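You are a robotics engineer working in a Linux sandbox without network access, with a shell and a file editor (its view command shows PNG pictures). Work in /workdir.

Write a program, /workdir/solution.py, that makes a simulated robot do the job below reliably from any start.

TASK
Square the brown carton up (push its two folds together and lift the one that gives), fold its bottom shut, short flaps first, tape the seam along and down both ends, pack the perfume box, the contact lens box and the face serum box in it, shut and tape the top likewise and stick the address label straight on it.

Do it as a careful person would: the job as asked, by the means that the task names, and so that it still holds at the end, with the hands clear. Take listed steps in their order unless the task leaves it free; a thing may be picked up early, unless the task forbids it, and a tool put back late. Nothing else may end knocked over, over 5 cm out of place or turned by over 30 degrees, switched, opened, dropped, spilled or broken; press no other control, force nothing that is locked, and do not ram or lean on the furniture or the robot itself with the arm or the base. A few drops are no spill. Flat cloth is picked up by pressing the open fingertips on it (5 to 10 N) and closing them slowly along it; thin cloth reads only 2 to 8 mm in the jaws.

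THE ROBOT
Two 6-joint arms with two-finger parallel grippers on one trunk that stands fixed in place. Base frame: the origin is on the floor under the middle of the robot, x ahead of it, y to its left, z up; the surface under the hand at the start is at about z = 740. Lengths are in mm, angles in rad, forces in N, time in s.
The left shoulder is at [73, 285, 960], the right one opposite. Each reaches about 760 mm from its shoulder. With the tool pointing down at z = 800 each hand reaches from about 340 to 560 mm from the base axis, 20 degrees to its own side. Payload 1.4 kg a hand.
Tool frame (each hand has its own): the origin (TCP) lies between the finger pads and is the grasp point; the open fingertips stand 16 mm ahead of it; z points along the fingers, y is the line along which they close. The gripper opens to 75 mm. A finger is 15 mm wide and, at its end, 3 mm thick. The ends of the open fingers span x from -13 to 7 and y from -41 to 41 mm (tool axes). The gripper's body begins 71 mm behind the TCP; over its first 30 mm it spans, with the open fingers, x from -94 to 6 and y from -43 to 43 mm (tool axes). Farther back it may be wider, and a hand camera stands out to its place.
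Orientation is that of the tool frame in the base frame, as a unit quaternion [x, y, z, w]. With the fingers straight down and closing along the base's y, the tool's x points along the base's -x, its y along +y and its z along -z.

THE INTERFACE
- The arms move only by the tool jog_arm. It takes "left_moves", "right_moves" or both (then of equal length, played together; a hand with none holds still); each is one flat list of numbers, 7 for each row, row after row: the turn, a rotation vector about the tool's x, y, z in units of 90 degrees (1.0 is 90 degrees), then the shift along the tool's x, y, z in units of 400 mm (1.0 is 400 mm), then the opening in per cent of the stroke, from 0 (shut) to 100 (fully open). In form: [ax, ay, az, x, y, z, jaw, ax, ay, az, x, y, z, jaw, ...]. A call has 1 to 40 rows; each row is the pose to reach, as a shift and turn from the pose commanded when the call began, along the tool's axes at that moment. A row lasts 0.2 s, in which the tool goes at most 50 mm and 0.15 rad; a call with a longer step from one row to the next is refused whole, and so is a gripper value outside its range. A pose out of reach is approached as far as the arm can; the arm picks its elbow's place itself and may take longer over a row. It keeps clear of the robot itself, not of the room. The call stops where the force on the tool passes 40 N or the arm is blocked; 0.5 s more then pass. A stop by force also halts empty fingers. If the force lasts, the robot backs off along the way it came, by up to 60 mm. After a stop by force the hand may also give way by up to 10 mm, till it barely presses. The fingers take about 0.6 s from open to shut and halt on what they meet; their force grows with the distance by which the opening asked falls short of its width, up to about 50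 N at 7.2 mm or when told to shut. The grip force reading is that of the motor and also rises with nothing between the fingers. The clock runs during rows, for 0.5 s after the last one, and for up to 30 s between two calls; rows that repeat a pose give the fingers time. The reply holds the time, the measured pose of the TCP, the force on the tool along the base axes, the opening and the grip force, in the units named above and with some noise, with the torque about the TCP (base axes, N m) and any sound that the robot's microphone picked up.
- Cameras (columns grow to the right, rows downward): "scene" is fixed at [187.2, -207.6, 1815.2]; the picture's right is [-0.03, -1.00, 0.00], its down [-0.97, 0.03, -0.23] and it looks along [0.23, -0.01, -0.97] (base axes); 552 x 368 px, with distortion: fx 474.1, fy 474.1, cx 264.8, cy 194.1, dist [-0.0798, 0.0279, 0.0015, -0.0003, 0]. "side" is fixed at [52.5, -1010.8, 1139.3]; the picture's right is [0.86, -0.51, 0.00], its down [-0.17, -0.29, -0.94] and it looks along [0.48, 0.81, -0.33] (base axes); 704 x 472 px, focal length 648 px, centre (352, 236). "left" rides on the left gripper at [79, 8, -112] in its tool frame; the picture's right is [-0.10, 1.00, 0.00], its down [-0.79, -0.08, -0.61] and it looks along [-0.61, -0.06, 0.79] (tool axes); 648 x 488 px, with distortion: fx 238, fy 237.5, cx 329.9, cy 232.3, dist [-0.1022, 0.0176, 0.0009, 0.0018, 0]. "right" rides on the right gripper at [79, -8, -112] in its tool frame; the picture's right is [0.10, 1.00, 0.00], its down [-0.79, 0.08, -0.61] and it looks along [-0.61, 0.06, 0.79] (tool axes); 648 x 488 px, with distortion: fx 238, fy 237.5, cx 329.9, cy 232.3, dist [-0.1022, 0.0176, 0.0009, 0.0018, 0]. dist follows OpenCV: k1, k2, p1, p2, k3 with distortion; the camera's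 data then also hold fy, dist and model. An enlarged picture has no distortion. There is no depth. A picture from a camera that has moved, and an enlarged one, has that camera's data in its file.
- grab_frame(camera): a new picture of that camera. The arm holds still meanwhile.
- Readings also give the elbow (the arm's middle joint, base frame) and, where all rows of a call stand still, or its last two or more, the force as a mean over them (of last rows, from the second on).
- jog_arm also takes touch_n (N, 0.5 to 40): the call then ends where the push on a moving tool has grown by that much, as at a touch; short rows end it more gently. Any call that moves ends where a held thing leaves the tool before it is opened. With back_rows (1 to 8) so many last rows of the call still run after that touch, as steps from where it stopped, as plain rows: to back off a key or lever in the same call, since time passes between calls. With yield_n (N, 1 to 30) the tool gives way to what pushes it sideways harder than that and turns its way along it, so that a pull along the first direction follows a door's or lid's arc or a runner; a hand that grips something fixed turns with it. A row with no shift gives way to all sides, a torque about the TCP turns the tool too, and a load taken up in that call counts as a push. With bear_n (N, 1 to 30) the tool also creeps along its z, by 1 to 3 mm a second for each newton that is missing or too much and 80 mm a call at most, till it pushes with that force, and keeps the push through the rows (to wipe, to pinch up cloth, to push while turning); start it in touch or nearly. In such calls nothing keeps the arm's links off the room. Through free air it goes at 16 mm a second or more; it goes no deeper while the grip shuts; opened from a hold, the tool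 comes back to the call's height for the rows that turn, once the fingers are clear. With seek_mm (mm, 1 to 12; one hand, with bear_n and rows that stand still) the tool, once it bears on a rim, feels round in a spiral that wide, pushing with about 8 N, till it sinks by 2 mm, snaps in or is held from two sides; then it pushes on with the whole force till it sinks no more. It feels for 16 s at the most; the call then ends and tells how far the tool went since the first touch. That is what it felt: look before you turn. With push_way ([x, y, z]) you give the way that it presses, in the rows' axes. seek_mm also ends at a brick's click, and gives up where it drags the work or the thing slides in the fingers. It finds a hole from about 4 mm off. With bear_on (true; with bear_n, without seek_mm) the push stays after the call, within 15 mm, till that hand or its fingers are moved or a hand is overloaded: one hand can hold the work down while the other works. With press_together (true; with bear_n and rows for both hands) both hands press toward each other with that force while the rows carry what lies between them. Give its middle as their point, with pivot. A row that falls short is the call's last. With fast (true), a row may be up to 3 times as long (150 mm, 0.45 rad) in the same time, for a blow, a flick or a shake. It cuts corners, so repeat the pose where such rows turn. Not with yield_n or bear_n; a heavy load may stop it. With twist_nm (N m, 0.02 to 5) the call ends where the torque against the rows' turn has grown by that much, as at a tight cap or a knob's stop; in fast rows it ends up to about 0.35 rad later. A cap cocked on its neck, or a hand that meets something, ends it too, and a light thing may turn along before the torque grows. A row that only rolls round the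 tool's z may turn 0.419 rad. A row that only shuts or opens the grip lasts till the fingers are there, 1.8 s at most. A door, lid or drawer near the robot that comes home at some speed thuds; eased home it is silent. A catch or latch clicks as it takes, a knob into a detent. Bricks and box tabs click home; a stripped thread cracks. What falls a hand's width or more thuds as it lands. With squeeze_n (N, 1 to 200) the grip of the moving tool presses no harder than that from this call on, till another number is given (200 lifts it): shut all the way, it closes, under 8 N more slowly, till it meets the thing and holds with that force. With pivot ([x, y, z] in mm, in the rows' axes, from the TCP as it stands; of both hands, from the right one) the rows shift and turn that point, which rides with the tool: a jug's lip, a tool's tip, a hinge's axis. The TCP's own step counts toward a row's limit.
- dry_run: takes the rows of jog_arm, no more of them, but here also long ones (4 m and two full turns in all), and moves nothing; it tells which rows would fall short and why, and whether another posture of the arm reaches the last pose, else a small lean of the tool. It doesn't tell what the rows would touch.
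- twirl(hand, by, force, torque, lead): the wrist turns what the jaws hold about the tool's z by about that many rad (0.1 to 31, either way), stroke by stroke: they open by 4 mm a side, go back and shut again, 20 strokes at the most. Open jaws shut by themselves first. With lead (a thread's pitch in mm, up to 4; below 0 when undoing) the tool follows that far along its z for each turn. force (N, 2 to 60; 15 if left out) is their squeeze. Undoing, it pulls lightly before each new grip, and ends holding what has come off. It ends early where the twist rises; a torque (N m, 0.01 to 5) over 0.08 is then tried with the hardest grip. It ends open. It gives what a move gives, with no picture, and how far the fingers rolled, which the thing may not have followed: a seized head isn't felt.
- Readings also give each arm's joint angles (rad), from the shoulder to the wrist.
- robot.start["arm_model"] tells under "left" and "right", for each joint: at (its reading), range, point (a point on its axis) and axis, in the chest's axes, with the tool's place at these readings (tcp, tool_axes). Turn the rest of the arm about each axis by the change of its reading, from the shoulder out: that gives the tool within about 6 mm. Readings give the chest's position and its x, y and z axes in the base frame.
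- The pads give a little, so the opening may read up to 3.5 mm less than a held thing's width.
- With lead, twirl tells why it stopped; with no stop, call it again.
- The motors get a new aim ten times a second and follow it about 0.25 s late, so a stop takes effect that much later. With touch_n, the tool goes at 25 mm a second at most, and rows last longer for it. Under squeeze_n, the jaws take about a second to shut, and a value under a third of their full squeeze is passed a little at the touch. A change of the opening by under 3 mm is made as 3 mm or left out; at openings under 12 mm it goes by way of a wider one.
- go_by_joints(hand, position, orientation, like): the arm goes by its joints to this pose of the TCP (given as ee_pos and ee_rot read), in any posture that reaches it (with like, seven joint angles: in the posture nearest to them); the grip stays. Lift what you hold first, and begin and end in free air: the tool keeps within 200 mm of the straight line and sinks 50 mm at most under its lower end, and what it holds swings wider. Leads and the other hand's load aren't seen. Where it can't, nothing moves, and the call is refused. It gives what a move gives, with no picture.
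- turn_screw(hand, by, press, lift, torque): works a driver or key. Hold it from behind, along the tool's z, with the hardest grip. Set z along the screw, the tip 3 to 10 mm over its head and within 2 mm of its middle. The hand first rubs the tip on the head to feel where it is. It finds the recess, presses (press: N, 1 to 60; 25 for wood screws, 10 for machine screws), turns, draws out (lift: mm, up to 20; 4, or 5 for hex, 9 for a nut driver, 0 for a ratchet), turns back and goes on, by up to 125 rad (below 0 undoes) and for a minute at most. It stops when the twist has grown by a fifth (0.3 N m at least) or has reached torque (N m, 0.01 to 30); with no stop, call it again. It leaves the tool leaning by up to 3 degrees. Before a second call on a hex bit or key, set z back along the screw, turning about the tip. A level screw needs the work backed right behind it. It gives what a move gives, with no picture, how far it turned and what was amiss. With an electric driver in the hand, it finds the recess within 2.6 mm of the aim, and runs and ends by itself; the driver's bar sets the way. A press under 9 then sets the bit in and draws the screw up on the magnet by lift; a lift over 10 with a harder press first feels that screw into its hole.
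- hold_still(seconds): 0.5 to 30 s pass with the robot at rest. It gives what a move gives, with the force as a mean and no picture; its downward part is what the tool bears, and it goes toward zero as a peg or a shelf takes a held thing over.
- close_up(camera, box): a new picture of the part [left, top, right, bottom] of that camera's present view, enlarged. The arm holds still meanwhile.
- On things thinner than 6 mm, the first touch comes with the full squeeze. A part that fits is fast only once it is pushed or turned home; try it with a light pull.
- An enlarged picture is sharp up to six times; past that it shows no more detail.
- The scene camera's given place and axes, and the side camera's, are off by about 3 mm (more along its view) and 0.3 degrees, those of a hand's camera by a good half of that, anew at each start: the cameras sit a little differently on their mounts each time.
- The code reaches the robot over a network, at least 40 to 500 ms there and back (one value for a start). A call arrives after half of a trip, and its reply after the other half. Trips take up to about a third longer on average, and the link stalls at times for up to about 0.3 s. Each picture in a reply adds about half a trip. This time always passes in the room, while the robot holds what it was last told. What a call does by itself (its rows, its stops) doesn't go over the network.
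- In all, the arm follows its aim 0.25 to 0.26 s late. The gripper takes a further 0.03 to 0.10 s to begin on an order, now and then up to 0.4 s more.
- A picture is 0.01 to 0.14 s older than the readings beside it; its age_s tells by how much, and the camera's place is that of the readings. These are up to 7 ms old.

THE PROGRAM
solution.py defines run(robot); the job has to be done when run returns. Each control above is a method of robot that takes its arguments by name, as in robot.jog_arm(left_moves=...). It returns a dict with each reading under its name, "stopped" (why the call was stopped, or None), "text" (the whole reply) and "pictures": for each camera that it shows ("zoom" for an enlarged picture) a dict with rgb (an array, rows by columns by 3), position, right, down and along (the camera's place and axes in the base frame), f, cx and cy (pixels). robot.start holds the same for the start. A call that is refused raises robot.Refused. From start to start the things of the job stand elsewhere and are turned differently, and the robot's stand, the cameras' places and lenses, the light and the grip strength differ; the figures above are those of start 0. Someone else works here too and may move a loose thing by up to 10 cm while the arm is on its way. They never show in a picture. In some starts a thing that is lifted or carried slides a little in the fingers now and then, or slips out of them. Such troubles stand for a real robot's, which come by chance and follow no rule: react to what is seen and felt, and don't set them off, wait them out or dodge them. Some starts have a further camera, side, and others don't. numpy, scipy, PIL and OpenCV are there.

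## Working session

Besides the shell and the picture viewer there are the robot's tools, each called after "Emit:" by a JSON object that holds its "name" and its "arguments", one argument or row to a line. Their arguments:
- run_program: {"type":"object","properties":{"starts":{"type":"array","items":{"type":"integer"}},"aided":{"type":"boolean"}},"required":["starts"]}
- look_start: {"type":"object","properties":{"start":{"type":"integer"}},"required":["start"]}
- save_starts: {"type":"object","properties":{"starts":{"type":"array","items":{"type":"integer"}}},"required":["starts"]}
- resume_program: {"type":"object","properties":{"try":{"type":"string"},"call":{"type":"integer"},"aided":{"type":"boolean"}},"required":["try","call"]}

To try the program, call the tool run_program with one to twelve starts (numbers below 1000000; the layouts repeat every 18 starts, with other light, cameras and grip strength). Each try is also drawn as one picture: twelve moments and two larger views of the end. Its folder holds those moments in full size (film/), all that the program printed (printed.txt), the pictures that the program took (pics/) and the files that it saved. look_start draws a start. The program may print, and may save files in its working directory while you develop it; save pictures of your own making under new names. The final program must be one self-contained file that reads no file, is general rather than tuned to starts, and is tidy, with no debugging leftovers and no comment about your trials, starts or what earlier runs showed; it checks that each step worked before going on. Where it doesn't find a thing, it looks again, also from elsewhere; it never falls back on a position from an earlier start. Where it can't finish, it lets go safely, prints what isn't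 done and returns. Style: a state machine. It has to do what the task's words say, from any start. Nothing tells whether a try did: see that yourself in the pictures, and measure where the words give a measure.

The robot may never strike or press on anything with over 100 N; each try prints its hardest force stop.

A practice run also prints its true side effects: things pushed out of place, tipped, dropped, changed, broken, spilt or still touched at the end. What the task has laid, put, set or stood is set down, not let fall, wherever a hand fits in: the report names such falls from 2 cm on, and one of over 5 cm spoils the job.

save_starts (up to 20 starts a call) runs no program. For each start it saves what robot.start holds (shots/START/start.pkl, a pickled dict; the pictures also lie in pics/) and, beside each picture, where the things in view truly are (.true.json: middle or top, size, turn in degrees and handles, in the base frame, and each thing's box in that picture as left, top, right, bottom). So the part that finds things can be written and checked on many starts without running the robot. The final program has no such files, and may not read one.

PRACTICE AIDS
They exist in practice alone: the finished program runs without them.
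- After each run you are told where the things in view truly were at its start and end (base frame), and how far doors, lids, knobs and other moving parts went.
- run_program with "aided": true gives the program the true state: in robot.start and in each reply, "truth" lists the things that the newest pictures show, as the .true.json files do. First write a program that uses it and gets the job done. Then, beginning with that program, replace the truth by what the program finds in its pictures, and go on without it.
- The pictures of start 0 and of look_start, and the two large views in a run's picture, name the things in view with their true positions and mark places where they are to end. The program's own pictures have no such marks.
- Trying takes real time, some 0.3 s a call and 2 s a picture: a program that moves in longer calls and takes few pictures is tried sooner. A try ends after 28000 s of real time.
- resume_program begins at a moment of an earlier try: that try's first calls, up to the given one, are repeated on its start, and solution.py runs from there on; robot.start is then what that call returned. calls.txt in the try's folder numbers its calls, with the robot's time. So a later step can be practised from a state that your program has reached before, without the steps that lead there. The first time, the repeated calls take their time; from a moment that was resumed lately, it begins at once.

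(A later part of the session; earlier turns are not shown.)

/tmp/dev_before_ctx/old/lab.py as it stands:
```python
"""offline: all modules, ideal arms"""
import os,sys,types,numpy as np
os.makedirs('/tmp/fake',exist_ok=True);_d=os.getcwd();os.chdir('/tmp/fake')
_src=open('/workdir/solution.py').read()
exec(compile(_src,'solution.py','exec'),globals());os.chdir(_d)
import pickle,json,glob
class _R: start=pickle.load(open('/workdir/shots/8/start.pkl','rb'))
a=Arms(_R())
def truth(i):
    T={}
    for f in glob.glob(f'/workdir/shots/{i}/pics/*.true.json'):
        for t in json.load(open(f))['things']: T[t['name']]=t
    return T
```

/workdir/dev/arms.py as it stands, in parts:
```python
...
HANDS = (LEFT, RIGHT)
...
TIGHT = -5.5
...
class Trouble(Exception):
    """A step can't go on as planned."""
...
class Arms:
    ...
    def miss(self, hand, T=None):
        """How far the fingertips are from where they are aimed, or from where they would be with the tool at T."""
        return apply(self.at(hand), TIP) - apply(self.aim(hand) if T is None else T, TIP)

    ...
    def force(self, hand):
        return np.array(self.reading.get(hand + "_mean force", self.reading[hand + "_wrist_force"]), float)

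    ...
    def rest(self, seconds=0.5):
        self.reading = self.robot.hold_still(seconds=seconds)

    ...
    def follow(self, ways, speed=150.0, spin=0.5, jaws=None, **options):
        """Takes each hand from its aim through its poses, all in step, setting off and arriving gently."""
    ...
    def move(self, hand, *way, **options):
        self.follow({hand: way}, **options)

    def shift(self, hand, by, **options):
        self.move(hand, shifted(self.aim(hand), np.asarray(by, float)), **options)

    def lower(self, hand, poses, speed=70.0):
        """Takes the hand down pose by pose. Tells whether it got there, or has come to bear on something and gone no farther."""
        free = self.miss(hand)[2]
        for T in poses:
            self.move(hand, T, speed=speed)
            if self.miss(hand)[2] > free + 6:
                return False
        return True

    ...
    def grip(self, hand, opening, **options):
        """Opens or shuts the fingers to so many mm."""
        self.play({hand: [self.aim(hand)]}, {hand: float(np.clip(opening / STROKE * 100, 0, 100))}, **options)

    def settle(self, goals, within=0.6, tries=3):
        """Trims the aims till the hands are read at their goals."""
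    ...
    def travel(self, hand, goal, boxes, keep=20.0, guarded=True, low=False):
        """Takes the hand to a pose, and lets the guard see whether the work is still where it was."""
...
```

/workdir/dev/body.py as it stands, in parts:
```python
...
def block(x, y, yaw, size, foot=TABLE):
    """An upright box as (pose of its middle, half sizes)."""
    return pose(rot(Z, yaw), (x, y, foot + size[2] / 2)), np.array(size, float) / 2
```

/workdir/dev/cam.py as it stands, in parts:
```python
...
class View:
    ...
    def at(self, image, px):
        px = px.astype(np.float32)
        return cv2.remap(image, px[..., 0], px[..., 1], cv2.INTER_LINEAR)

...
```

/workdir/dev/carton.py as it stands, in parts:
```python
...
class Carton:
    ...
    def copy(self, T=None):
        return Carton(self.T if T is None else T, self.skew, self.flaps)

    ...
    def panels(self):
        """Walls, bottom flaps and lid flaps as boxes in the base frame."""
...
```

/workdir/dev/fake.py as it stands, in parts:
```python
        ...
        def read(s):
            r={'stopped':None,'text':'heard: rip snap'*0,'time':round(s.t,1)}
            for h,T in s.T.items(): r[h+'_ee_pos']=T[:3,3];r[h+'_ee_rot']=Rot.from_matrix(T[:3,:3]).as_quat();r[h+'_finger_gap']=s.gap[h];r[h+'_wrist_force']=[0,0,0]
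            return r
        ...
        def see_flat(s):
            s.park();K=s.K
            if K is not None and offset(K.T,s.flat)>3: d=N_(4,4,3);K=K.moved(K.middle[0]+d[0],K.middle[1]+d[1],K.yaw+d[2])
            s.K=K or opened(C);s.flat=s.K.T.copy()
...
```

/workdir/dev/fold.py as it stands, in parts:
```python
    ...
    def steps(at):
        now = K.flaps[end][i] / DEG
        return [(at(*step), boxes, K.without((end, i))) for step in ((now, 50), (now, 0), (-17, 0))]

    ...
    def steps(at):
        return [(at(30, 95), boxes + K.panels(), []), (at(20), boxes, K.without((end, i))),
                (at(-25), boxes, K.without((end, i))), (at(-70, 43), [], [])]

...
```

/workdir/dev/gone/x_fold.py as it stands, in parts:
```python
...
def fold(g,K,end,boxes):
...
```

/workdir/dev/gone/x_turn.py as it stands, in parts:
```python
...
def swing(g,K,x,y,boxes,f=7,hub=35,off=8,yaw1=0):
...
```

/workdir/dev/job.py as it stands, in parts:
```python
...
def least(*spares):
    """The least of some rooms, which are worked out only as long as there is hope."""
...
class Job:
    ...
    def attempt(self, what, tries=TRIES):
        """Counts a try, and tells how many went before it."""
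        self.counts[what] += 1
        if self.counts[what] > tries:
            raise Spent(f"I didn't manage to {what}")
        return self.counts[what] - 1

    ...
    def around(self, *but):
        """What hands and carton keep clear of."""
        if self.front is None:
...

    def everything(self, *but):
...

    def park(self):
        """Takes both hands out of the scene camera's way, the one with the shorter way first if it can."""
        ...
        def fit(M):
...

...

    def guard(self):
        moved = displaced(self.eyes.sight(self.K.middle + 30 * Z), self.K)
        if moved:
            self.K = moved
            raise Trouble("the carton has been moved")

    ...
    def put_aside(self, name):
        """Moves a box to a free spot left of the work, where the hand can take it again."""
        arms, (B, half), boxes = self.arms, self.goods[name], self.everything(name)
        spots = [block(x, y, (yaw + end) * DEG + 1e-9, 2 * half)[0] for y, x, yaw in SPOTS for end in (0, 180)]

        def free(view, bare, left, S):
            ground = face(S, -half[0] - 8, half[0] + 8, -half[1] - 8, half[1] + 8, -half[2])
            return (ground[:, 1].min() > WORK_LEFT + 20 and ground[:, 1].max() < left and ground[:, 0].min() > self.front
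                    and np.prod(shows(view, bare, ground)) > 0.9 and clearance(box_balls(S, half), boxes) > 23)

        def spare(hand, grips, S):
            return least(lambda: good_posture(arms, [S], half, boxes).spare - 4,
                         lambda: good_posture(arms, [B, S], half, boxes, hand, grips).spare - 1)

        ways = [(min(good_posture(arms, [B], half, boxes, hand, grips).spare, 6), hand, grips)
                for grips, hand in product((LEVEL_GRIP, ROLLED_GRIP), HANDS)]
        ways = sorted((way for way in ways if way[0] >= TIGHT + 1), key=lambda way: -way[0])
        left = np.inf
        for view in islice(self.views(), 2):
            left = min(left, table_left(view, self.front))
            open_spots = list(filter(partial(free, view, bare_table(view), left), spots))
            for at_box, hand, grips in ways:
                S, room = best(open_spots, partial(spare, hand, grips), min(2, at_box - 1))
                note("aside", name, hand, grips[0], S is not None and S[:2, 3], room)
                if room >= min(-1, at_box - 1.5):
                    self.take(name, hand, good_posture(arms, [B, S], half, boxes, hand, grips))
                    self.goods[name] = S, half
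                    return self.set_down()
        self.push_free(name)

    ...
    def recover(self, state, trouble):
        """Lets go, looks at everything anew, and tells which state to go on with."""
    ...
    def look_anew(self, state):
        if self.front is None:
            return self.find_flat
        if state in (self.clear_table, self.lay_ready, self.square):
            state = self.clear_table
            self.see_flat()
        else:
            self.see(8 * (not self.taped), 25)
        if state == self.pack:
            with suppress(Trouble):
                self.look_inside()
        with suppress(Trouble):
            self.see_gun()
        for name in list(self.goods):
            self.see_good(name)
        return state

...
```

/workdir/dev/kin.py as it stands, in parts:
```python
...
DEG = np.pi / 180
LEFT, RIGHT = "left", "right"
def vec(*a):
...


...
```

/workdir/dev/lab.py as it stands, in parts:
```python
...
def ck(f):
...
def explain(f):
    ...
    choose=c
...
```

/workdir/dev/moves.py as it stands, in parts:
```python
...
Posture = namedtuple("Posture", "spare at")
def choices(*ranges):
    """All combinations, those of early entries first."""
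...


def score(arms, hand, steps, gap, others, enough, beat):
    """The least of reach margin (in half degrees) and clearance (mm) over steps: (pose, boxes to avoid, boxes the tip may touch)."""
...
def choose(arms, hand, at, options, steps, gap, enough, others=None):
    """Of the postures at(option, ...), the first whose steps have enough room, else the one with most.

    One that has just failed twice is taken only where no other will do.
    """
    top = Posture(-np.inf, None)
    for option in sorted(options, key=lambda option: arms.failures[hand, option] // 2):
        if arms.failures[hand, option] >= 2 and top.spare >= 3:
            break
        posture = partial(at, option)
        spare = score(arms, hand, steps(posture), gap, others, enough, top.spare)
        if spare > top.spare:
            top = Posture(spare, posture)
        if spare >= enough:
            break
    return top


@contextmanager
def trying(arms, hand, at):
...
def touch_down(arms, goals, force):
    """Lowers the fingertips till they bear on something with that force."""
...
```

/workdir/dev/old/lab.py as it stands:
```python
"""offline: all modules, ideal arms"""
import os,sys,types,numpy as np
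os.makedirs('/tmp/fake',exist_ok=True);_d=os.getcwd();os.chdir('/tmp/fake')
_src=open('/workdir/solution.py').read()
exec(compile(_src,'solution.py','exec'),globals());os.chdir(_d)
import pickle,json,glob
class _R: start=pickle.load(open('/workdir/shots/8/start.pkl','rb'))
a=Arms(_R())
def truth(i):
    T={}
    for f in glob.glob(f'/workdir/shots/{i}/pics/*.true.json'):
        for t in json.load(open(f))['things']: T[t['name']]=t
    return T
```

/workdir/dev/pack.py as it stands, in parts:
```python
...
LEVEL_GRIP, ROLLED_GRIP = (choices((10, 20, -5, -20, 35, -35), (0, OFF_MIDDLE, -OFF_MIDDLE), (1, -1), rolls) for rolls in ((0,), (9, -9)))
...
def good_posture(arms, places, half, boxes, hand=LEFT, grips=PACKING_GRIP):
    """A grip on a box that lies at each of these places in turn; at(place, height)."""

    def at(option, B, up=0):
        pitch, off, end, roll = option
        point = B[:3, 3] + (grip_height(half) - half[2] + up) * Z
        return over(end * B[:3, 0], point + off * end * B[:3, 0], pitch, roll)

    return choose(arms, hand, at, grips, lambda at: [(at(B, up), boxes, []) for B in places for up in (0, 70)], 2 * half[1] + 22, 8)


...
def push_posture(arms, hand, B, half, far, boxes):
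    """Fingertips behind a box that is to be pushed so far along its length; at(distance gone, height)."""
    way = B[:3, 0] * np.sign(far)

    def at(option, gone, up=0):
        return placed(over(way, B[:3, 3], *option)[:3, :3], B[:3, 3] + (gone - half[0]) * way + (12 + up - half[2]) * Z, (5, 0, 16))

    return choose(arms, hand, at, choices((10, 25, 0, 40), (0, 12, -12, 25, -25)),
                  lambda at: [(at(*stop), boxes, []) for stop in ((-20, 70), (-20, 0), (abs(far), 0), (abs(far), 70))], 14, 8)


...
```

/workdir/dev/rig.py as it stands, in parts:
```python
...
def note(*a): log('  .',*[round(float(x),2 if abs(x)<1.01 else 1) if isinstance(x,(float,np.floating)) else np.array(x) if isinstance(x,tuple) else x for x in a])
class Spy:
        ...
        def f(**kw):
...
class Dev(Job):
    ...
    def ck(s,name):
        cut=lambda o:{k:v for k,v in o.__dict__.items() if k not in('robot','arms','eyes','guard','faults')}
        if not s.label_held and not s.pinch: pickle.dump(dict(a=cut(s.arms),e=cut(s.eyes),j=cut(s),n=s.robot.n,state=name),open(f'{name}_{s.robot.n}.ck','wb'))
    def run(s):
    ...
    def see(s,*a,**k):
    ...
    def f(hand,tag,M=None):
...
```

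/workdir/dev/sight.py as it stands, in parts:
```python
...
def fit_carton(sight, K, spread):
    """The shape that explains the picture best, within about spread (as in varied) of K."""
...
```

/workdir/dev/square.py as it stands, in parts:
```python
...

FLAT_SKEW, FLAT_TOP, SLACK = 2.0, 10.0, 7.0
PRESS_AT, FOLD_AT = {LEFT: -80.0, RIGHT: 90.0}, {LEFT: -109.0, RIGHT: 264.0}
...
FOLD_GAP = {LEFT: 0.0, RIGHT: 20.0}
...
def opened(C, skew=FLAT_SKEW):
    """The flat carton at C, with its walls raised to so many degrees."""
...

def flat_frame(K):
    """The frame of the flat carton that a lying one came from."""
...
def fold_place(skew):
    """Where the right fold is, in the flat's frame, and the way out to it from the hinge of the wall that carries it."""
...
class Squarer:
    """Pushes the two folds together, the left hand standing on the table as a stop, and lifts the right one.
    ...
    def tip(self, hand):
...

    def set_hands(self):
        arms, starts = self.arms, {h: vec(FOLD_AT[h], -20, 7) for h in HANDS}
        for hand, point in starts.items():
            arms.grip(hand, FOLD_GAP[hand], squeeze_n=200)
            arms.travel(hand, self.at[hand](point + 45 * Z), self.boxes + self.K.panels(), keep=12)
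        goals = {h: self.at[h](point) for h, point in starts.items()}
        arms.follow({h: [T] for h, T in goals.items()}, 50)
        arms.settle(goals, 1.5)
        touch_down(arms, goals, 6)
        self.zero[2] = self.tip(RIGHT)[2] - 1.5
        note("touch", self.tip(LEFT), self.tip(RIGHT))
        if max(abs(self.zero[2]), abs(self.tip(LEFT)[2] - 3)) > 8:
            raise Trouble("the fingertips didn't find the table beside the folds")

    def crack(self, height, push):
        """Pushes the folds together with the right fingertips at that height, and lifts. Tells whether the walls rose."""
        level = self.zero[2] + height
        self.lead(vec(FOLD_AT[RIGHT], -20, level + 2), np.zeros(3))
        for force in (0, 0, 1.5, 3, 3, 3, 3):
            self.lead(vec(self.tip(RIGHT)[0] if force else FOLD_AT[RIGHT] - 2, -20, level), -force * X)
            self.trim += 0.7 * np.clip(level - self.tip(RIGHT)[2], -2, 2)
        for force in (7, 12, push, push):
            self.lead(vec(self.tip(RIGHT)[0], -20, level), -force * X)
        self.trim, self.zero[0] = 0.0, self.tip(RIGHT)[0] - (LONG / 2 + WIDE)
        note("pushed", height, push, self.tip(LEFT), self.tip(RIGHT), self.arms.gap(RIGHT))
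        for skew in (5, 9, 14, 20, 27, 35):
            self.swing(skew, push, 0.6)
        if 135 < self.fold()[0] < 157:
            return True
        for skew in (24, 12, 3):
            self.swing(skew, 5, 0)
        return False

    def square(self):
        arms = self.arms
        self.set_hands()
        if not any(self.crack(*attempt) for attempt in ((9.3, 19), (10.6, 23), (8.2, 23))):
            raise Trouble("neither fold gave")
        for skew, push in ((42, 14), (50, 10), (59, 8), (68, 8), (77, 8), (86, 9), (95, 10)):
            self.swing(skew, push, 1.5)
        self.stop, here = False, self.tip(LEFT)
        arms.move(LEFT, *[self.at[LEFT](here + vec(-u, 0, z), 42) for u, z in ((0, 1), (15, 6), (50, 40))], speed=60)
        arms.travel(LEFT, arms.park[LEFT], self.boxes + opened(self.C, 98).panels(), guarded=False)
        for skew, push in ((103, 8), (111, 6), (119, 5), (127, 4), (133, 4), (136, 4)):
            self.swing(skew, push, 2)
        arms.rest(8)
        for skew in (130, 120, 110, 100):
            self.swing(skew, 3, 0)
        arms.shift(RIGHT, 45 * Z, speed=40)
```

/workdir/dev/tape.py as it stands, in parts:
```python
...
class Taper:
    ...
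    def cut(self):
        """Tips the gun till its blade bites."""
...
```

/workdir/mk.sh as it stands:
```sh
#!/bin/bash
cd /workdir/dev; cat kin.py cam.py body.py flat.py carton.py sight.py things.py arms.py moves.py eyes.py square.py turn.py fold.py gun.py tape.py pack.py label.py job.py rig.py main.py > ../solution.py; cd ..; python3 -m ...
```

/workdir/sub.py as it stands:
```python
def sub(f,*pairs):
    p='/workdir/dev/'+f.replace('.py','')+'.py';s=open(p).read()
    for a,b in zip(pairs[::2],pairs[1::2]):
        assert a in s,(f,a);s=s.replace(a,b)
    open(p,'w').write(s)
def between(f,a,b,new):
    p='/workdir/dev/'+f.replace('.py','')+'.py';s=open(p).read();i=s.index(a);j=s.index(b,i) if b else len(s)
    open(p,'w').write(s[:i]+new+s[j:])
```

```bash
cd /workdir && cat > /tmp/e.py <<'E'
from sub import *
sub('square','FLAT_SKEW, FLAT_TOP, SLACK = 2.0, 10.0, 7.0','FLAT_SKEW, GAPING, SQUARED, FLAT_TOP, SLACK = 2.0, 10.0, 70.0, 10.0, 7.0')
between('square','    def set_hands(self):','    def crack(','''    def hover(self, starts):
        """Takes the fingertips over these points and down to them."""
        arms = self.arms
        for hand, point in starts.items():
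            arms.grip(hand, FOLD_GAP[hand], squeeze_n=200)
            arms.travel(hand, self.at[hand](point + 45 * Z), self.boxes + self.K.panels(), keep=12)
        goals = {h: self.at[h](point) for h, point in starts.items()}
        arms.follow({h: [T] for h, T in goals.items()}, 50)
        arms.settle(goals, 1.5)
        return goals

    def set_hands(self):
        touch_down(self.arms, self.hover({h: vec(FOLD_AT[h], -20, 7) for h in HANDS}), 6)
        self.zero[2] = self.tip(RIGHT)[2] - 1.5
        note("touch", self.tip(LEFT), self.tip(RIGHT))
        if max(abs(self.zero[2]), abs(self.tip(LEFT)[2] - 3)) > 8:
            raise Trouble("the fingertips didn't find the table beside the folds")

    def catch(self, skew):
        """Gets hold of a fold that stands raised already: the inner finger comes down on it and the outer one closes in."""
        goals = self.hover({LEFT: vec(FOLD_AT[LEFT], -20, 7), RIGHT: fold_place(skew)[0] + vec(9, 0, 5)})
        touch_down(self.arms, {LEFT: goals[LEFT]}, 6)
        for push in (0, 2, 4, 6, 8, 10, 10):
            self.swing(skew - 5, push, 0)
        note("caught", self.fold())

''')
between('square','    def square(self):',None,'''    def square(self):
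        """Raises the walls, and takes them well past upright, since they spring back.

        Once the left hand has to make way, the push toward the hinge keeps the carton from sliding off.
        """
        arms, raised = self.arms, self.K.skew / DEG
        if raised > GAPING:
            self.catch(raised)
        else:
            self.set_hands()
            if not any(self.crack(*attempt) for attempt in ((9.3, 19), (10.6, 23), (8.2, 23))):
                raise Trouble("neither fold gave")
        for skew in range(95, int(self.fold()[1]) + 3, -9)[::-1]:
            self.swing(skew, np.interp(skew, (20, 40, 60, 80, 95), (19, 14, 8, 9, 17)), 1.5)
        self.stop, here = False, self.tip(LEFT)
        arms.move(LEFT, *[self.at[LEFT](here + vec(-u, 0, z), 42) for u, z in ((0, 1), (15, 6), (50, 40))], speed=60)
        arms.travel(LEFT, arms.park[LEFT], self.boxes + opened(self.C, 98).panels(), guarded=False)
        for skew, push in ((103, 16), (111, 13), (119, 9), (127, 6.5), (133, 5.5), (136, 5)):
            self.swing(skew, push, 2)
        arms.rest(8)
        for skew in (130, 120, 110, 100):
            self.swing(skew, 3, 0)
        arms.shift(RIGHT, 45 * Z, speed=40)
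''')
sub('job','''    def square(self):
        self.attempt("square the carton")
        Squarer(self.arms, self.K, self.around()).square()
        self.K = opened(flat_frame(self.K), 85)
        self.see(skew=20)
        return self.stand_up
''','''    def square(self):
        if self.K.skew > SQUARED * DEG:
            return self.stand_up
        self.attempt("square the carton")
        Squarer(self.arms, self.K, self.around()).square()
        self.see_raised()
        return self.square if self.K.skew > GAPING * DEG else self.lay_ready
''','''    def guard(self):
''','''    def see_raised(self):
        """Finds the carton after a try at squaring it, however far its walls have stayed up."""
        C = flat_frame(self.K)
        self.K = opened(C, 85)
        self.park()
        sight = self.eyes.sight(self.K.middle + 30 * Z)
        self.K, _ = max((fit_carton(sight, opened(C, skew), (30, 30, 6, 20, 0, 0, 0, 0)) for skew in (12, 45, 85)), key=lambda fit: fit[1])
        self.see(skew=20)

    def guard(self):
''','''        if state in (self.clear_table, self.lay_ready, self.square):
            state = self.clear_table
            self.see_flat()
        else:
''','''        if state == self.square:
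            self.see_raised()
        if state in (self.clear_table, self.lay_ready) or self.K.skew < GAPING * DEG:
            state = self.clear_table
            self.see_flat()
        else:
''')
sub('arms','''            self.move(hand, T, speed=speed)
            if self.miss''','''            self.move(hand, T, speed=speed)
            note("lower", free, self.miss(hand), self.force(hand))
            if self.miss''')
sub('rig',"""        if not s.label_held and not s.pinch: pickle.dump(dict(a=cut(s.arms),e=cut(s.eyes),""","""        import copy
        def light(v):
            v=copy.copy(v);v.rgb=v.level=v.chroma=v.grey=None;return v
        if not s.label_held and not s.pinch: pickle.dump(dict(a={**cut(s.arms),'reading':{k:v for k,v in s.arms.reading.items() if k!='pictures'}},e={**cut(s.eyes),'lens':{k:light(v) for k,v in s.eyes.lens.items()}},""")
E
PYTHONPATH=. python3 /tmp/e.py; grep -n "lens\[" dev/*.py | grep -v rig | cut -c1-160; cat > dev/main.py <<'E'
def run(robot):
    J=Dev(robot,'stand_up')
    if robot.start['left_ee_pos'][0]>1e9: return
    J.run()
E
./mk.sh; rm -f runs/09[0-6]_*/*.ck runs/0[0-8]*/*.ck; du -sh runs
```

```text
dev/eyes.py:17:        self.backdrop = np.zeros(self.lens["scene"].size[::-1], np.float32)
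dev/eyes.py:34:        lens = self.lens["scene"]
dev/eyes.py:61:        return Sight(view, covered(view, np.vstack(balls)), self.lens["scene"].sample(self.backdrop, points) > 0.5)
7.4G	runs
```

Emit:
{"name": "run_program", "arguments": {
  "starts": [8016,8022,8015,7008]
}}

```text
start 8016: the program ran to its end; ended at 203 s after 131 calls; force stops 0; side effects: none; picture: runs/106_start8016/film.png
truly, at the start (base frame, mm): brown carton middle [343.0, -190.0, 742.0], turned -95.0 degrees; perfume box middle [325.0, 132.0, 758.0], turned -164.0 degrees; brown carton inside top [299.0, -186.0, 818.0], turned -95.0 degrees; contact lens box middle [422.0, 24.0, 753.0], turned 85.0 degrees; face serum box middle [423.0, 293.0, 757.0], turned -72.0 degrees; address label middle [528.0, 90.0, 815.0], turned -81.0 degrees; brown carton left bottom flap middle [261.0, -153.0, 748.0], turned to 0.0 degrees (shut 90.0, open 0.0); brown carton left wall middle [346.0, -160.0, 748.0], turned to 2.0 degrees (shut 90.0, open 0.0); brown carton front bottom flap middle [255.0, -182.0, 742.0], turned to 0.0 degrees (shut 90.0, open 0.0); brown carton left top flap middle [430.0, -168.0, 748.0], turned to 0.0 degrees (shut 90.0, open 0.0); brown carton front top flap middle [432.0, -198.0, 742.0], turned to 0.0 degrees (shut 90.0, open 0.0); brown carton back bottom flap middle [241.0, -332.0, 751.0], turned to 0.0 degrees (shut 90.0, open 0.0); brown carton back wall middle [330.0, -340.0, 751.0], turned to 178.0 degrees (shut 90.0, open 0.0); brown carton right bottom flap middle [242.0, -362.0, 744.0], turned to -0.0 degrees (shut 90.0, open 0.0); brown carton right wall middle [327.0, -370.0, 744.0], turned to 2.0 degrees (shut 90.0, open 0.0);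 brown carton back top flap middle [418.0, -348.0, 751.0], turned to 0.0 degrees (shut 90.0, open 0.0)
truly, at the end (base frame, mm): brown carton middle [345.0, -182.0, 742.0], turned -95.0 degrees; perfume box middle [325.0, 132.0, 758.0], turned -164.0 degrees; brown carton inside top [300.0, -178.0, 818.0], turned -95.0 degrees; contact lens box middle [334.0, 216.0, 753.0], turned -178.0 degrees; face serum box middle [423.0, 293.0, 757.0], turned -72.0 degrees; address label middle [528.0, 90.0, 815.0], turned -81.0 degrees; red tape gun middle [434.0, -571.0, 769.0], turned 21.0 degrees; brown carton right bottom flap middle [251.0, -278.0, 819.0], turned to -0.0 degrees (shut 90.0, open 0.0); brown carton right wall middle [336.0, -285.0, 819.0], turned to 92.4 degrees (shut 90.0, open 0.0); brown carton right top flap middle [421.0, -292.0, 819.0], turned to -0.0 degrees (shut 90.0, open 0.0); brown carton back bottom flap middle [257.0, -168.0, 895.0], turned to 0.0 degrees (shut 90.0, open 0.0)
truly, parts that move: brown carton left bottom flap turns from 90 (shut) to 0 (open) degrees: 0 at the start, 0 to 0 on the way, 0 at the end; brown carton left wall turns from 90 (shut) to 0 (open) degrees: 2 at the start, 2 to 135 on the way, 92.4 at the end; brown carton front bottom flap turns from 90 (shut) to 0 (open) degrees: 0 at the start, 0 to 0.1 on the way, 0.1 at the end; brown carton left top flap turns from 90 (shut) to 0 (open) degrees: 0 at the start, 0 to 0 on the way, 0 at the end; brown carton front top flap turns from 90 (shut) to 0 (open) degrees: 0 at the start, 0 to 0 on the way, 0 at the end; brown carton back bottom flap turns from 90 (shut) to 0 (open) degrees: 0 at the start, 0 to 0 on the way, 0 at the end; brown carton back wall turns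 from 90 (shut) to 0 (open) degrees: 178 at the start, 45 to 178 on the way, 87.6 at the end; brown carton right bottom flap turns from 90 (shut) to 0 (open) degrees: -0 at the start, -0 to -0 on the way, -0 at the end

start 8022: the program ran to its end; ended at 82 s after 69 calls; force stops 0; side effects: contact lens box was let fall 4 cm into its place; picture: runs/106_start8022/film.png
truly, at the start (base frame, mm): brown carton middle [500.0, -165.0, 742.0], turned -90.0 degrees; perfume box middle [496.0, 4.0, 758.0], turned 176.0 degrees; brown carton inside top [455.0, -165.0, 818.0], turned -90.0 degrees; contact lens box middle [351.0, 127.0, 753.0], turned -99.0 degrees; face serum box middle [523.0, 157.0, 757.0], turned -99.0 degrees; address label middle [598.0, 50.0, 815.0], turned -90.0 degrees; brown carton front bottom flap middle [411.0, -165.0, 742.0], turned to 0.0 degrees (shut 90.0, open 0.0); brown carton back bottom flap middle [411.0, -315.0, 751.0], turned to 0.0 degrees (shut 90.0, open 0.0); brown carton left bottom flap middle [415.0, -135.0, 748.0], turned to 0.0 degrees (shut 90.0, open 0.0); brown carton right bottom flap middle [415.0, -345.0, 744.0], turned to -0.0 degrees (shut 90.0, open 0.0); brown carton back wall middle [500.0, -315.0, 751.0], turned to 178.0 degrees (shut 90.0, open 0.0); brown carton left wall middle [500.0, -135.0, 748.0], turned to 2.0 degrees (shut 90.0, open 0.0); brown carton right wall middle [500.0, -345.0, 744.0], turned to 2.0 degrees (shut 90.0, open 0.0); brown carton left top flap middle [585.0, -135.0, 748.0], turned to 0.0 degrees (shut 90.0, open 0.0); brown carton front top flap middle [589.0, -165.0, 742.0], turned to 0.0 degrees (shut 90.0, open 0.0); brown carton back top flap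 middle [589.0, -315.0, 751.0], turned to 0.0 degrees (shut 90.0, open 0.0)
truly, at the end (base frame, mm): perfume box middle [496.0, 4.0, 758.0], turned 176.0 degrees; brown carton inside top [455.0, -165.0, 818.0], turned -90.0 degrees; contact lens box middle [350.0, 130.0, 753.0], turned -99.0 degrees; face serum box middle [523.0, 157.0, 757.0], turned -99.0 degrees; address label middle [598.0, 50.0, 815.0], turned -90.0 degrees; brown carton left bottom flap middle [415.0, -135.0, 748.0], turned to 0.0 degrees (shut 90.0, open 0.0); label feeder middle [631.0, 50.0, 777.0], turned -90.0 degrees; brown carton front bottom flap middle [411.0, -165.0, 742.0], turned to 0.0 degrees (shut 90.0, open 0.0); brown carton left wall middle [500.0, -135.0, 748.0], turned to 2.0 degrees (shut 90.0, open 0.0); brown carton left top flap middle [585.0, -135.0, 748.0], turned to 0.0 degrees (shut 90.0, open 0.0); brown carton front top flap middle [589.0, -165.0, 742.0], turned to 0.0 degrees (shut 90.0, open 0.0); brown carton right bottom flap middle [415.0, -345.0, 744.0], turned to -0.0 degrees (shut 90.0, open 0.0); red tape gun middle [524.0, -576.0, 769.0], turned 10.0 degrees; brown carton back bottom flap middle [411.0, -315.0, 751.0], turned to 0.0 degrees (shut 90.0, open 0.0)
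truly, parts that move: brown carton front bottom flap turns from 90 (shut) to 0 (open) degrees: 0 at the start, 0 to 0 on the way, 0 at the end; brown carton back bottom flap turns from 90 (shut) to 0 (open) degrees: 0 at the start, 0 to 0 on the way, 0 at the end; brown carton left bottom flap turns from 90 (shut) to 0 (open) degrees: 0 at the start, 0 to 0 on the way, 0 at the end; brown carton right bottom flap turns from 90 (shut) to 0 (open) degrees: -0 at the start, -0 to -0 on the way, -0 at the end; brown carton back wall turns from 90 (shut) to 0 (open) degrees: 178 at the start, 178 to 178 on the way, 178 at the end; brown carton left wall turns from 90 (shut) to 0 (open) degrees: 2 at the start, 2 to 2 on the way, 2 at the end; brown carton right wall turns from 90 (shut) to 0 (open) degrees: 2 at the start, 2 to 2 on the way, 2 at the end; brown carton left top flap turns from 90 (shut) to 0 (open) degrees: 0 at the start, 0 to 0 on the way, 0 at the end

start 8015: the program ran to its end; ended at 305 s after 187 calls; force stops 0; side effects: none; picture: runs/106_start8015/film.png
truly, at the start (base frame, mm): brown carton middle [482.0, -193.0, 742.0], turned -110.0 degrees; perfume box middle [390.0, 8.0, 758.0], turned -28.0 degrees; brown carton inside top [440.0, -177.0, 818.0], turned -110.0 degrees; contact lens box middle [523.0, 156.0, 753.0], turned 92.0 degrees; face serum box middle [328.0, 189.0, 757.0], turned -17.0 degrees; address label middle [508.0, 10.0, 815.0], turned -90.0 degrees; brown carton front bottom flap middle [398.0, -162.0, 742.0], turned to 0.0 degrees (shut 90.0, open 0.0); brown carton left bottom flap middle [412.0, -135.0, 748.0], turned to 0.0 degrees (shut 90.0, open 0.0); brown carton back bottom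 flap middle [347.0, -303.0, 751.0], turned to 0.0 degrees (shut 90.0, open 0.0); brown carton right bottom flap middle [340.0, -333.0, 744.0], turned to -0.0 degrees (shut 90.0, open 0.0); brown carton left wall middle [492.0, -164.0, 748.0], turned to 2.0 degrees (shut 90.0, open 0.0); brown carton back wall middle [430.0, -333.0, 751.0], turned to 178.0 degrees (shut 90.0, open 0.0); brown carton right wall middle [420.0, -362.0, 744.0], turned to 2.0 degrees (shut 90.0, open 0.0); brown carton left top flap middle [572.0, -193.0, 748.0], turned to 0.0 degrees (shut 90.0, open 0.0); brown carton front top flap middle [565.0, -223.0, 742.0], turned to 0.0 degrees (shut 90.0, open 0.0); label feeder middle [541.0, 10.0, 777.0], turned -90.0 degrees
truly, at the end (base frame, mm): brown carton middle [345.0, -231.0, 742.0], turned -88.0 degrees; perfume box middle [370.0, 258.0, 758.0], turned 1.0 degrees; brown carton inside top [300.0, -233.0, 818.0], turned -88.0 degrees; contact lens box middle [523.0, 156.0, 753.0], turned 92.0 degrees; face serum box middle [328.0, 189.0, 757.0], turned -17.0 degrees; address label middle [508.0, 10.0, 815.0], turned -90.0 degrees; brown carton right bottom flap middle [263.0, -337.0, 819.0], turned to -0.0 degrees (shut 90.0, open 0.0); brown carton right wall middle [348.0, -335.0, 819.0], turned to 92.5 degrees (shut 90.0, open 0.0); brown carton back bottom flap middle [256.0, -227.0, 895.0], turned to 0.0 degrees (shut 90.0, open 0.0); brown carton right top flap middle [433.0, -332.0, 819.0], turned to -0.0 degrees (shut 90.0, open 0.0); brown carton back wall middle [344.0, -225.0, 895.0], turned to 87.5 degrees (shut 90.0, open 0.0); brown carton front bottom flap middle [256.0, -234.0, 742.0], turned to 0.1 degrees (shut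 90.0, open 0.0); red tape gun middle [533.0, -566.0, 769.0], turned 34.0 degrees
truly, parts that move: brown carton front bottom flap turns from 90 (shut) to 0 (open) degrees: 0 at the start, 0 to 0.1 on the way, 0.1 at the end; brown carton left bottom flap turns from 90 (shut) to 0 (open) degrees: 0 at the start, 0 to 0 on the way, 0 at the end; brown carton back bottom flap turns from 90 (shut) to 0 (open) degrees: 0 at the start, 0 to 0 on the way, 0 at the end; brown carton right bottom flap turns from 90 (shut) to 0 (open) degrees: -0 at the start, -0 to -0 on the way, -0 at the end; brown carton left wall turns from 90 (shut) to 0 (open) degrees: 2 at the start, 2 to 135 on the way, 92.5 at the end; brown carton back wall turns from 90 (shut) to 0 (open) degrees: 178 at the start, 45 to 178 on the way, 87.5 at the end; brown carton right wall turns from 90 (shut) to 0 (open) degrees: 2 at the start, 2 to 135 on the way, 92.5 at the end; brown carton left top flap turns from 90 (shut) to 0 (open) degrees: 0 at the start, 0 to 0 on the way, 0 at the end

start 7008: the program ran to its end; ended at 106 s after 61 calls; force stops 0; side effects: lp label feed is still touched; lp label is still touched; picture: runs/106_start7008/film.png
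truly, at the start (base frame, mm): brown carton middle [343.0, -190.0, 742.0], turned -95.0 degrees; perfume box middle [325.0, 132.0, 758.0], turned -164.0 degrees; brown carton inside top [299.0, -186.0, 818.0], turned -95.0 degrees; contact lens box middle [422.0, 24.0, 753.0], turned 85.0 degrees; face serum box middle [423.0, 293.0, 757.0], turned -72.0 degrees; address label middle [528.0, 90.0, 815.0], turned -81.0 degrees; brown carton left bottom flap middle [261.0, -153.0, 748.0], turned to 0.0 degrees (shut 90.0, open 0.0); brown carton left wall middle [346.0, -160.0, 748.0], turned to 2.0 degrees (shut 90.0, open 0.0); brown carton front bottom flap middle [255.0, -182.0, 742.0], turned to 0.0 degrees (shut 90.0, open 0.0); brown carton left top flap middle [430.0, -168.0, 748.0], turned to 0.0 degrees (shut 90.0, open 0.0); brown carton front top flap middle [432.0, -198.0, 742.0], turned to 0.0 degrees (shut 90.0, open 0.0); label feeder middle [560.0, 95.0, 777.0], turned -81.0 degrees; brown carton back bottom flap middle [241.0, -332.0, 751.0], turned to 0.0 degrees (shut 90.0, open 0.0); brown carton back wall middle [330.0, -340.0, 751.0], turned to 178.0 degrees (shut 90.0, open 0.0); brown carton right bottom flap middle [242.0, -362.0, 744.0], turned to -0.0 degrees (shut 90.0, open 0.0); brown carton right wall middle [327.0, -370.0, 744.0], turned to 2.0 degrees (shut 90.0, open 0.0)
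truly, at the end (base frame, mm): brown carton middle [343.0, -190.0, 742.0], turned -95.0 degrees; perfume box middle [325.0, 132.0, 758.0], turned -164.0 degrees; brown carton inside top [299.0, -186.0, 818.0], turned -95.0 degrees; contact lens box middle [422.0, 24.0, 753.0], turned 85.0 degrees; face serum box middle [423.0, 293.0, 757.0], turned -72.0 degrees; address label middle [528.0, 90.0, 815.0], turned -81.0 degrees; label feeder middle [560.0, 95.0, 777.0], turned -81.0 degrees; brown carton left top flap middle [430.0, -168.0, 748.0], turned to 0.0 degrees (shut 90.0, open 0.0); brown carton left wall middle [346.0, -160.0, 748.0], turned to 2.0 degrees (shut 90.0, open 0.0); brown carton front top flap middle [432.0, -198.0, 742.0], turned to 0.0 degrees (shut 90.0, open 0.0); brown carton left bottom flap middle [261.0, -153.0, 748.0], turned to 0.0 degrees (shut 90.0, open 0.0); brown carton front bottom flap middle [255.0, -182.0, 742.0], turned to 0.0 degrees (shut 90.0, open 0.0); brown carton leaflet middle [772.0, -144.0, 873.0], turned -89.0 degrees; brown carton back top flap middle [418.0, -348.0, 751.0], turned to 0.0 degrees (shut 90.0, open 0.0); brown carton back wall middle [330.0, -340.0, 751.0], turned to 178.0 degrees (shut 90.0, open 0.0); brown carton back bottom flap middle [241.0, -332.0, 751.0], turned to 0.0 degrees (shut 90.0, open 0.0)
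truly, parts that move: brown carton left bottom flap turns from 90 (shut) to 0 (open) degrees: 0 at the start, 0 to 0 on the way, 0 at the end; brown carton left wall turns from 90 (shut) to 0 (open) degrees: 2 at the start, 2 to 2 on the way, 2 at the end; brown carton front bottom flap turns from 90 (shut) to 0 (open) degrees: 0 at the start, 0 to 0 on the way, 0 at the end; brown carton left top flap turns from 90 (shut) to 0 (open) degrees: 0 at the start, 0 to 0 on the way, 0 at the end; brown carton front top flap turns from 90 (shut) to 0 (open) degrees: 0 at the start, 0 to 0 on the way, 0 at the end; brown carton back bottom flap turns from 90 (shut) to 0 (open) degrees: 0 at the start, 0 to 0 on the way, 0 at the end; brown carton back wall turns from 90 (shut) to 0 (open) degrees: 178 at the start, 178 to 178 on the way, 178 at the end; brown carton right bottom flap turns from 90 (shut) to 0 (open) degrees: -0 at the start, -0 to -0 on the way, -0 at the end
```

```bash
cd /workdir && grep "lower\|good" runs/106_start7008/log.txt runs/106_start8016/log.txt | cut -c15-200; ls -la runs/106_start7008/*.ck | cut -c24-; cat dev/flat.py dev/body.py; cat > /tmp/t.py <<'E'
exec(open('/workdir/dev/lab.py').read())
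for r in ('7008','8016'):
    J=ck(f'runs/106_start{r}/clear_table_5*.ck')
    print(r,'L',J.L[:3,3],np.arctan2(J.L[1,0],J.L[0,0])/DEG,'C',flat_frame(J.K)[:3,3],{n:b[0][:3,3] for n,b in J.goods.items()},J.G[:3,3],{h:np.r_[f[:6]/DEG,f[6:]] for h,f in J.arms.fix.items()})
E
python3 /tmp/t.py
```

```text
7008/log.txt:  . good contact lens box [-9.2  6.2] [48. 22. 13.] 0.85 1.0 0.81
7008/log.txt:  . lower 1.2 [ 4.1 -4.2 18.1] [-10.9   6.7  32. ]
8016/log.txt:  . good contact lens box [-0.7  1.2] [48. 22. 13.] 0.91 1.0 1.0
8016/log.txt:  . lower 1.5 [ 0.6 -0.5  1.5] [ 0.2 -0.2  2.2]
8016/log.txt:  . good contact lens box [-0.2 -0.7] [48. 22. 13.] 0.86 1.0 1.0
8016/log.txt:  . lower 1.5 [-0.2  0.4  2.3] [-0.5  1.5  2.7]
8016/log.txt:  . lower 1.5 [-1.3  0.3  1.3] [-0.3 -0.4  2.4]
8016/log.txt:  . lower 1.5 [-0.8  0.6  1.1] [-0.6 -0.1  1.9]
8016/log.txt:  . good contact lens box [-0.2 -2.2] [48. 22. 13.] 0.63 1.0 1.0
8016/log.txt:  . lower -1.5 [0.2 0.9 0.4] [0.8 0.2 2.2]
8016/log.txt:  . lower -1.5 [0.8 0.9 0.3] [ 0.6 -0.1  1.4]
8016/log.txt:  . lower -1.5 [-0.2  1.6 -0.4] [-4.2  0.4  2.9]
t 9791081 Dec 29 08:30 runs/106_start7008/calibrate_23.ck
t 9791117 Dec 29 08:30 runs/106_start7008/calibrate_41.ck
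t 9791062 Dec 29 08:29 runs/106_start7008/calibrate_5.ck
t 9792186 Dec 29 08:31 runs/106_start7008/clear_table_52.ck
t 9792318 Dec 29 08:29 runs/106_start7008/find_flat_0.ck

# ---------------------------------------------------------------- the flat carton

# The carton's frame: origin on the table under the middle of the wall that lies undermost, x along
# that wall to the right, y toward the top flaps, z up.
FLAT_OUTLINE = [
    [(-102, -52), (-102, -123.5), (42, -123.5)], [(48, -127.3), (253.5, -127.3), (253.5, -53)],
    [(256.5, -50), (256.5, 50)], [(253.5, 53), (253.5, 127.3), (48, 127.3)],
    [(42, 123.5), (-102, 123.5), (-102, 52)], [(-106, 45), (-106, -45)]]


def flat_edges():
    lines = [[(u, v, min(12.5, 10.8 + 0.035 * u) if u < 45 else 12.5) for u, v in line] for line in FLAT_OUTLINE]
    points, along = (np.vstack(a) for a in zip(*map(edge_points, lines)))
    return points, along, np.cross(along, Z)


def guess_flat(view):
    brown = view.mask(BROWN)
    parts = [(brown, oblong(-106, 256, -126, 126), 2.0), (brown, oblong(-126, 276, -146, 146), -1.29)]
    C, value = Plan(view, TABLE + 10, 4.0).match(parts, np.arange(-180, 0, 3) * DEG)
    return C if value > 0.75 else None


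def fit_flat(view, C):
    """The flat carton's pose from a picture whose camera is known."""
    x, share, _ = fit_edges(view, flat_edges(), view.tint(BROWN), lambda x: inv(slid(C, x)) @ view.T,
                            (1, 1, 0.005), (14, 7, 4))
    return slid(C, x), share


def fit_camera(view, C, reaches=(32, 20, 10, 5, 3)):
    """A camera's pose from its picture of the flat carton."""
    start = inv(C) @ view.T
    x, share, normal = fit_edges(view, flat_edges(), view.tint(BROWN), lambda x: nudged(start, x),
                                 (0.005,) * 3 + (1,) * 3, reaches)
    return nudged(view.T, x), share, normal

# ---------------------------------------------------------------- shapes and clearance

TABLE = 740.0
TIP = vec(0, 0, 16)
# Balls (x, y, z, radius) in the tool frame; a finger's y counts from its inner face.
FINGER = np.array([
    (3, 1.5, 14, 2), (-6, 1.5, 14, 2), (2, 3, 0, 4), (-10, 3, 4, 3), (-21, 3, -2, 3), (0, 6, -15, 6), (-17, 5, -16, 6),
    (-34, 4, -16, 4), (-2, 9, -32, 8), (-22, 8, -33, 9), (-48, 5, -31, 5), (-3, 17, -50, 9), (-25, 12, -50, 11),
    (-48, 8, -49, 9), (-66, 5, -43, 6), (-82, 4, -50, 6), (-98, 3, -53, 6)], float)
PALM = np.array(
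    [(x, y, -74, 13) for x in (-6, -31, -57, -83) for y in (-31, 0, 31)]
    + [(-44, 0, z, 31) for z in (-95, -118, -142, -166)] + [(-84, 0, -96, 16)]
    + [(x, 0, -122, 8) for x in (-5, 15, 35, 55)] + [(85, 0, -120, 23)], float)
CAMERA_BALL = 2 * len(FINGER) + len(PALM) - 1


def carried(T, balls):
    """The balls in the frame T."""
    return np.column_stack([apply(inv(T), balls[:, :3]), balls[:, 3]])


def hand_balls(gap):
    one = FINGER + vec(0, gap / 2, 0, 0)
    return np.vstack([one, one * vec(1, -1, 1, 1), PALM])


def arm_balls(hand, q):
    _, p, axes = chain(hand, q)
    away = SIDE[hand] * axes[4]
    balls = [np.r_[p[4] + 38 * away, 32], np.r_[p[4] + 66 * away, 37], np.r_[(p[3] + p[4]) / 2 + 30 * away, 32], np.r_[p[3], 42]]
    forearm = [np.r_[p[2] + s * (p[3] - p[2]), 36] for s in (0.2, 0.4, 0.6, 0.8)]
    return np.array(balls + forearm + [np.r_[p[2] + side * axes[2], 42] for side in (-20, 20)])


def upper_arm_balls(hand, q):
    _, p, _ = chain(hand, q)
    return np.array([np.r_[p[1] + s * (p[2] - p[1]), 45] for s in np.linspace(0, 1, 6)])


def balls_at(hand, T, gap, load=None):
    """The balls of hand, load and arm with the tool at T, in the base frame."""
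    b = hand_balls(gap) if load is None else np.vstack([hand_balls(gap), load])
    return np.vstack([np.column_stack([apply(T, b[:, :3]), b[:, 3]]), arm_balls(hand, solve(hand, T)[0])])


def box_distance(T, half, balls):
    d = np.abs((balls[:, :3] - T[:3, 3]) @ T[:3, :3]) - half
    return np.linalg.norm(np.maximum(d, 0), axis=1) + np.minimum(d.max(1), 0) - balls[:, 3]


def clearance(balls, boxes):
    return min([box_distance(T, half, balls).min() for T, half in boxes], default=999.0)


def ball_clearance(a, b):
    return (np.linalg.norm(a[:, None, :3] - b[None, :, :3], axis=2) - a[:, None, 3] - b[None, :, 3]).min()


def own_clearance(hand, T, balls):
    """How far the hand and wrist stay from their own upper arm."""
    _, p, _ = chain(hand, solve(hand, T)[0])
    return ball_clearance(balls[:-6], np.array([np.r_[p[1] + s * (p[2] - p[1]), 36] for s in (0, 0.2, 0.4, 0.6)]))


def block(x, y, yaw, size, foot=TABLE):
    """An upright box as (pose of its middle, half sizes)."""
    return pose(rot(Z, yaw), (x, y, foot + size[2] / 2)), np.array(size, float) / 2
7008 L [525.5  73.6 815. ] 8.317886635518697 C [ 340.7 -200.   740. ] {'face serum box': array([423.2, 273.8, 757. ]), 'contact lens box': array([421.8,  10.8, 753. ]), 'perfume box': array([326.4, 116.6, 758. ])} [ 431.5 -576.1  740. ] {'left': array([ -1.4,   0.4,  -0.1,   0.1,  -0.3,  -2.5, -12.7, -16.5,   2. ]), 'right': array([ -0.7,  -0.1,  -1.2,  -3.1,  -0.5,   4.4, -19.1, -10.3,  -0.4])}
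8016 L [534.9  89.1 815. ] 8.792194723043256 C [ 350.2 -192.3  740. ] {'face serum box': array([428.3, 292.5, 757. ]), 'contact lens box': array([428.3,  22.2, 753. ]), 'perfume box': array([329.9, 130.9, 758. ])} [ 442.3 -573.   740. ] {'left': array([-1.3,  1.6, -1.1, -0.5, -0.4, -2.6, -5.2, -8.2,  5.8]), 'right': array([-0.5, -0.1, -1.7, -2.1, -0.6,  4.6, -9.6, -6. , -0.6])}
```

```bash
cd /workdir && grep -n "trying(" dev/*.py | cut -c1-140; cat > /tmp/t.py <<'E'
exec(open('/workdir/dev/lab.py').read())
for r in ('7008','8016'):
    J=ck(f'runs/106_start{r}/clear_table_5*.ck');A=J.arms;name='contact lens box';B,half=J.goods[name];boxes=J.everything(name)
    print(r,np.arctan2(B[1,0],B[0,0])/DEG)
    for h in HANDS:
        res=sorted(((round(good_posture(A,[B],half,boxes,h,[g]).spare,1),g) for g in LEVEL_GRIP+ROLLED_GRIP),reverse=True)[:9]
        print(h,*[f'{s}{tuple(int(x) for x in g)}' for s,g in res])
    S=block(280,215,1e-9,2*half)[0]
    explain(lambda:good_posture(A,[B,S],half,boxes,LEFT,LEVEL_GRIP))
E
python3 /tmp/t.py
```

```text
dev/gun.py:136:    with trying(arms, RIGHT, at):
dev/job.py:324:        with trying(self.arms, hand, at):
dev/moves.py:51:def trying(arms, hand, at):
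7008 83.59540519709203
left 8(20, 30, 1, -9) 8(20, 0, 1, -9) 8(10, 30, 1, -9) 8(10, 0, 1, 0) 8(10, 0, 1, -9) 8(10, -30, 1, -9) 8(-5, 0, 1, 9) 8(-5, 0, 1, 0) 8(-5, 0, 1, -9)
right 8(-5, 30, -1, 9) 8(-5, 0, -1, 9) 8(-20, 30, -1, 9) 8(-20, 30, -1, 0) 8(-20, 30, -1, -9) 8(-20, 0, -1, 9) 8(-35, 30, -1, 9) 8(-35, 30, -1, 0) 8(-35, 30, -1, -9)
left ((35, 0, -1, 0),) 3.0
  0 reach 12 j5 avoid 3(box5,ball28) touch 3(box0,ball8) own 179 
  1 reach 12 j5 avoid 4(box5,ball32) touch 73(box0,ball8) own 180 
  2 reach 40 j3 avoid 9(box1,ball45) touch 3(box0,ball8) own 110 
  3 reach 19 j3 avoid 44(box1,ball16) touch 73(box0,ball8) own 87 
8016 84.8798913246969
left 8(20, 30, 1, -9) 8(20, 0, 1, -9) 8(10, 30, 1, 0) 8(10, 30, 1, -9) 8(10, 0, 1, 0) 8(10, 0, 1, -9) 8(10, -30, 1, -9) 8(-5, 30, 1, -9) 8(-5, 0, 1, 9)
right 8(-5, 30, -1, 9) 8(-5, 30, -1, 0) 8(-5, 0, -1, 9) 8(-20, 30, -1, 9) 8(-20, 30, -1, 0) 8(-20, 30, -1, -9) 8(-20, 0, -1, 9) 8(-20, 0, -1, 0) 8(-20, -30, -1, 9)
left ((20, 0, -1, 0),) 3.5
  0 reach 4 j5 avoid 4(box5,ball40) touch 30(box0,ball2) own 172 
  1 reach 4 j5 avoid 23(box5,ball24) touch 100(box0,ball2) own 174 
  2 reach 77 j3 avoid 8(box2,ball31) touch 30(box0,ball2) own 65 
  3 reach 50 j3 avoid 54(box2,ball18) touch 100(box0,ball2) own 93 
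```

```bash
cd /workdir && cat > /tmp/e.py <<'E'
from sub import *
sub('pack','''    return choose(arms, hand, at, grips, lambda at: [(at(B, up), boxes, []) for B in places for up in (0, 70)], 2 * half[1] + 22, 8)
''','''    stops = [(B, up) for ups in ((0, 70), (23, 46)) for B in places for up in ups]
    return choose(arms, hand, at, grips, lambda at: [(at(*stop), boxes, []) for stop in stops], 2 * half[1] + 22, 8)
''','''    return choose(arms, hand, at, choices((10, 25, 0, 40), (0, 12, -12, 25, -25)),
                  lambda at: [(at(*stop), boxes, []) for stop in ((-20, 70), (-20, 0), (abs(far), 0), (abs(far), 70))], 14, 8)
''','''    stops = [*product((-20, abs(far)), (0, 70, 35)), (abs(far) / 2, 0)]
    options = choices((10, 25, 0, 40), (0, 12, -12, 25, -25))
    return choose(arms, hand, at, options, lambda at: [(at(*stop), boxes, []) for stop in stops], 14, 8)
''')
between('moves','    One that has just failed twice','@contextmanager','''    One that keeps failing counts for less each time.
    """
    top, best_merit = Posture(-np.inf, None), -np.inf
    for option in options:
        posture = partial(at, option)
        spare = score(arms, hand, steps(posture), gap, others, enough, best_merit)
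        merit = max(spare - 5 * max(arms.failures[hand, option] - 1, 0), min(spare, TIGHT + 2))
        if merit > best_merit:
            top, best_merit = Posture(spare, posture), merit
        if merit >= enough:
            break
    return top


''')
sub('job','''        def spare(hand, grips, S):
            return least(lambda: good_posture(arms, [S], half, boxes).spare - 4,
                         lambda: good_posture(arms, [B, S], half, boxes, hand, grips).spare - 1)
''','''        def worth(room):
            return min(room, room / 2) - 1

        def spare(hand, grips, S):
            return least(lambda: good_posture(arms, [S], half, boxes).spare - 4,
                         lambda: worth(good_posture(arms, [B, S], half, boxes, hand, grips).spare))
''','partial(spare, hand, grips), min(2, at_box - 1))','partial(spare, hand, grips), worth(at_box))')
sub('arms','''            note("lower", free, self.miss(hand), self.force(hand))
''','')
E
PYTHONPATH=. python3 /tmp/e.py; cat > dev/main.py <<'E'
def run(robot):
    J=Dev(robot,'fold_shorts');sw=Squarer.swing;first=[1]
    def swing(s,skew,push,lift):
        if first[0] and skew==103:
            first[0]=0
            for k in (90,80,70,60,50,40): sw(s,k,6,0)
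            s.arms.shift(RIGHT,45*Z,speed=40);raise Trouble('forced')
        sw(s,skew,push,lift)
    Squarer.swing=swing
    sq=Dev.square
    def square(s):
        try: return sq(s)
        except Trouble as t:
            if str(t)!='forced': raise
            return s.recover(s.square,t)
    Dev.square=square
    J.run()
E
./mk.sh; grep -n "^def need" -B8 dev/moves.py | head -12
```

```text
49-@contextmanager
50-def trying(arms, hand, at):
51-    """Counts the failures of a posture, till a step succeeds."""
52-    arms.failures[hand, at.args[0]] += 1
53-    yield
54-    arms.failures.clear()
55-
56-
57:def need(posture, what, least=TIGHT):
```

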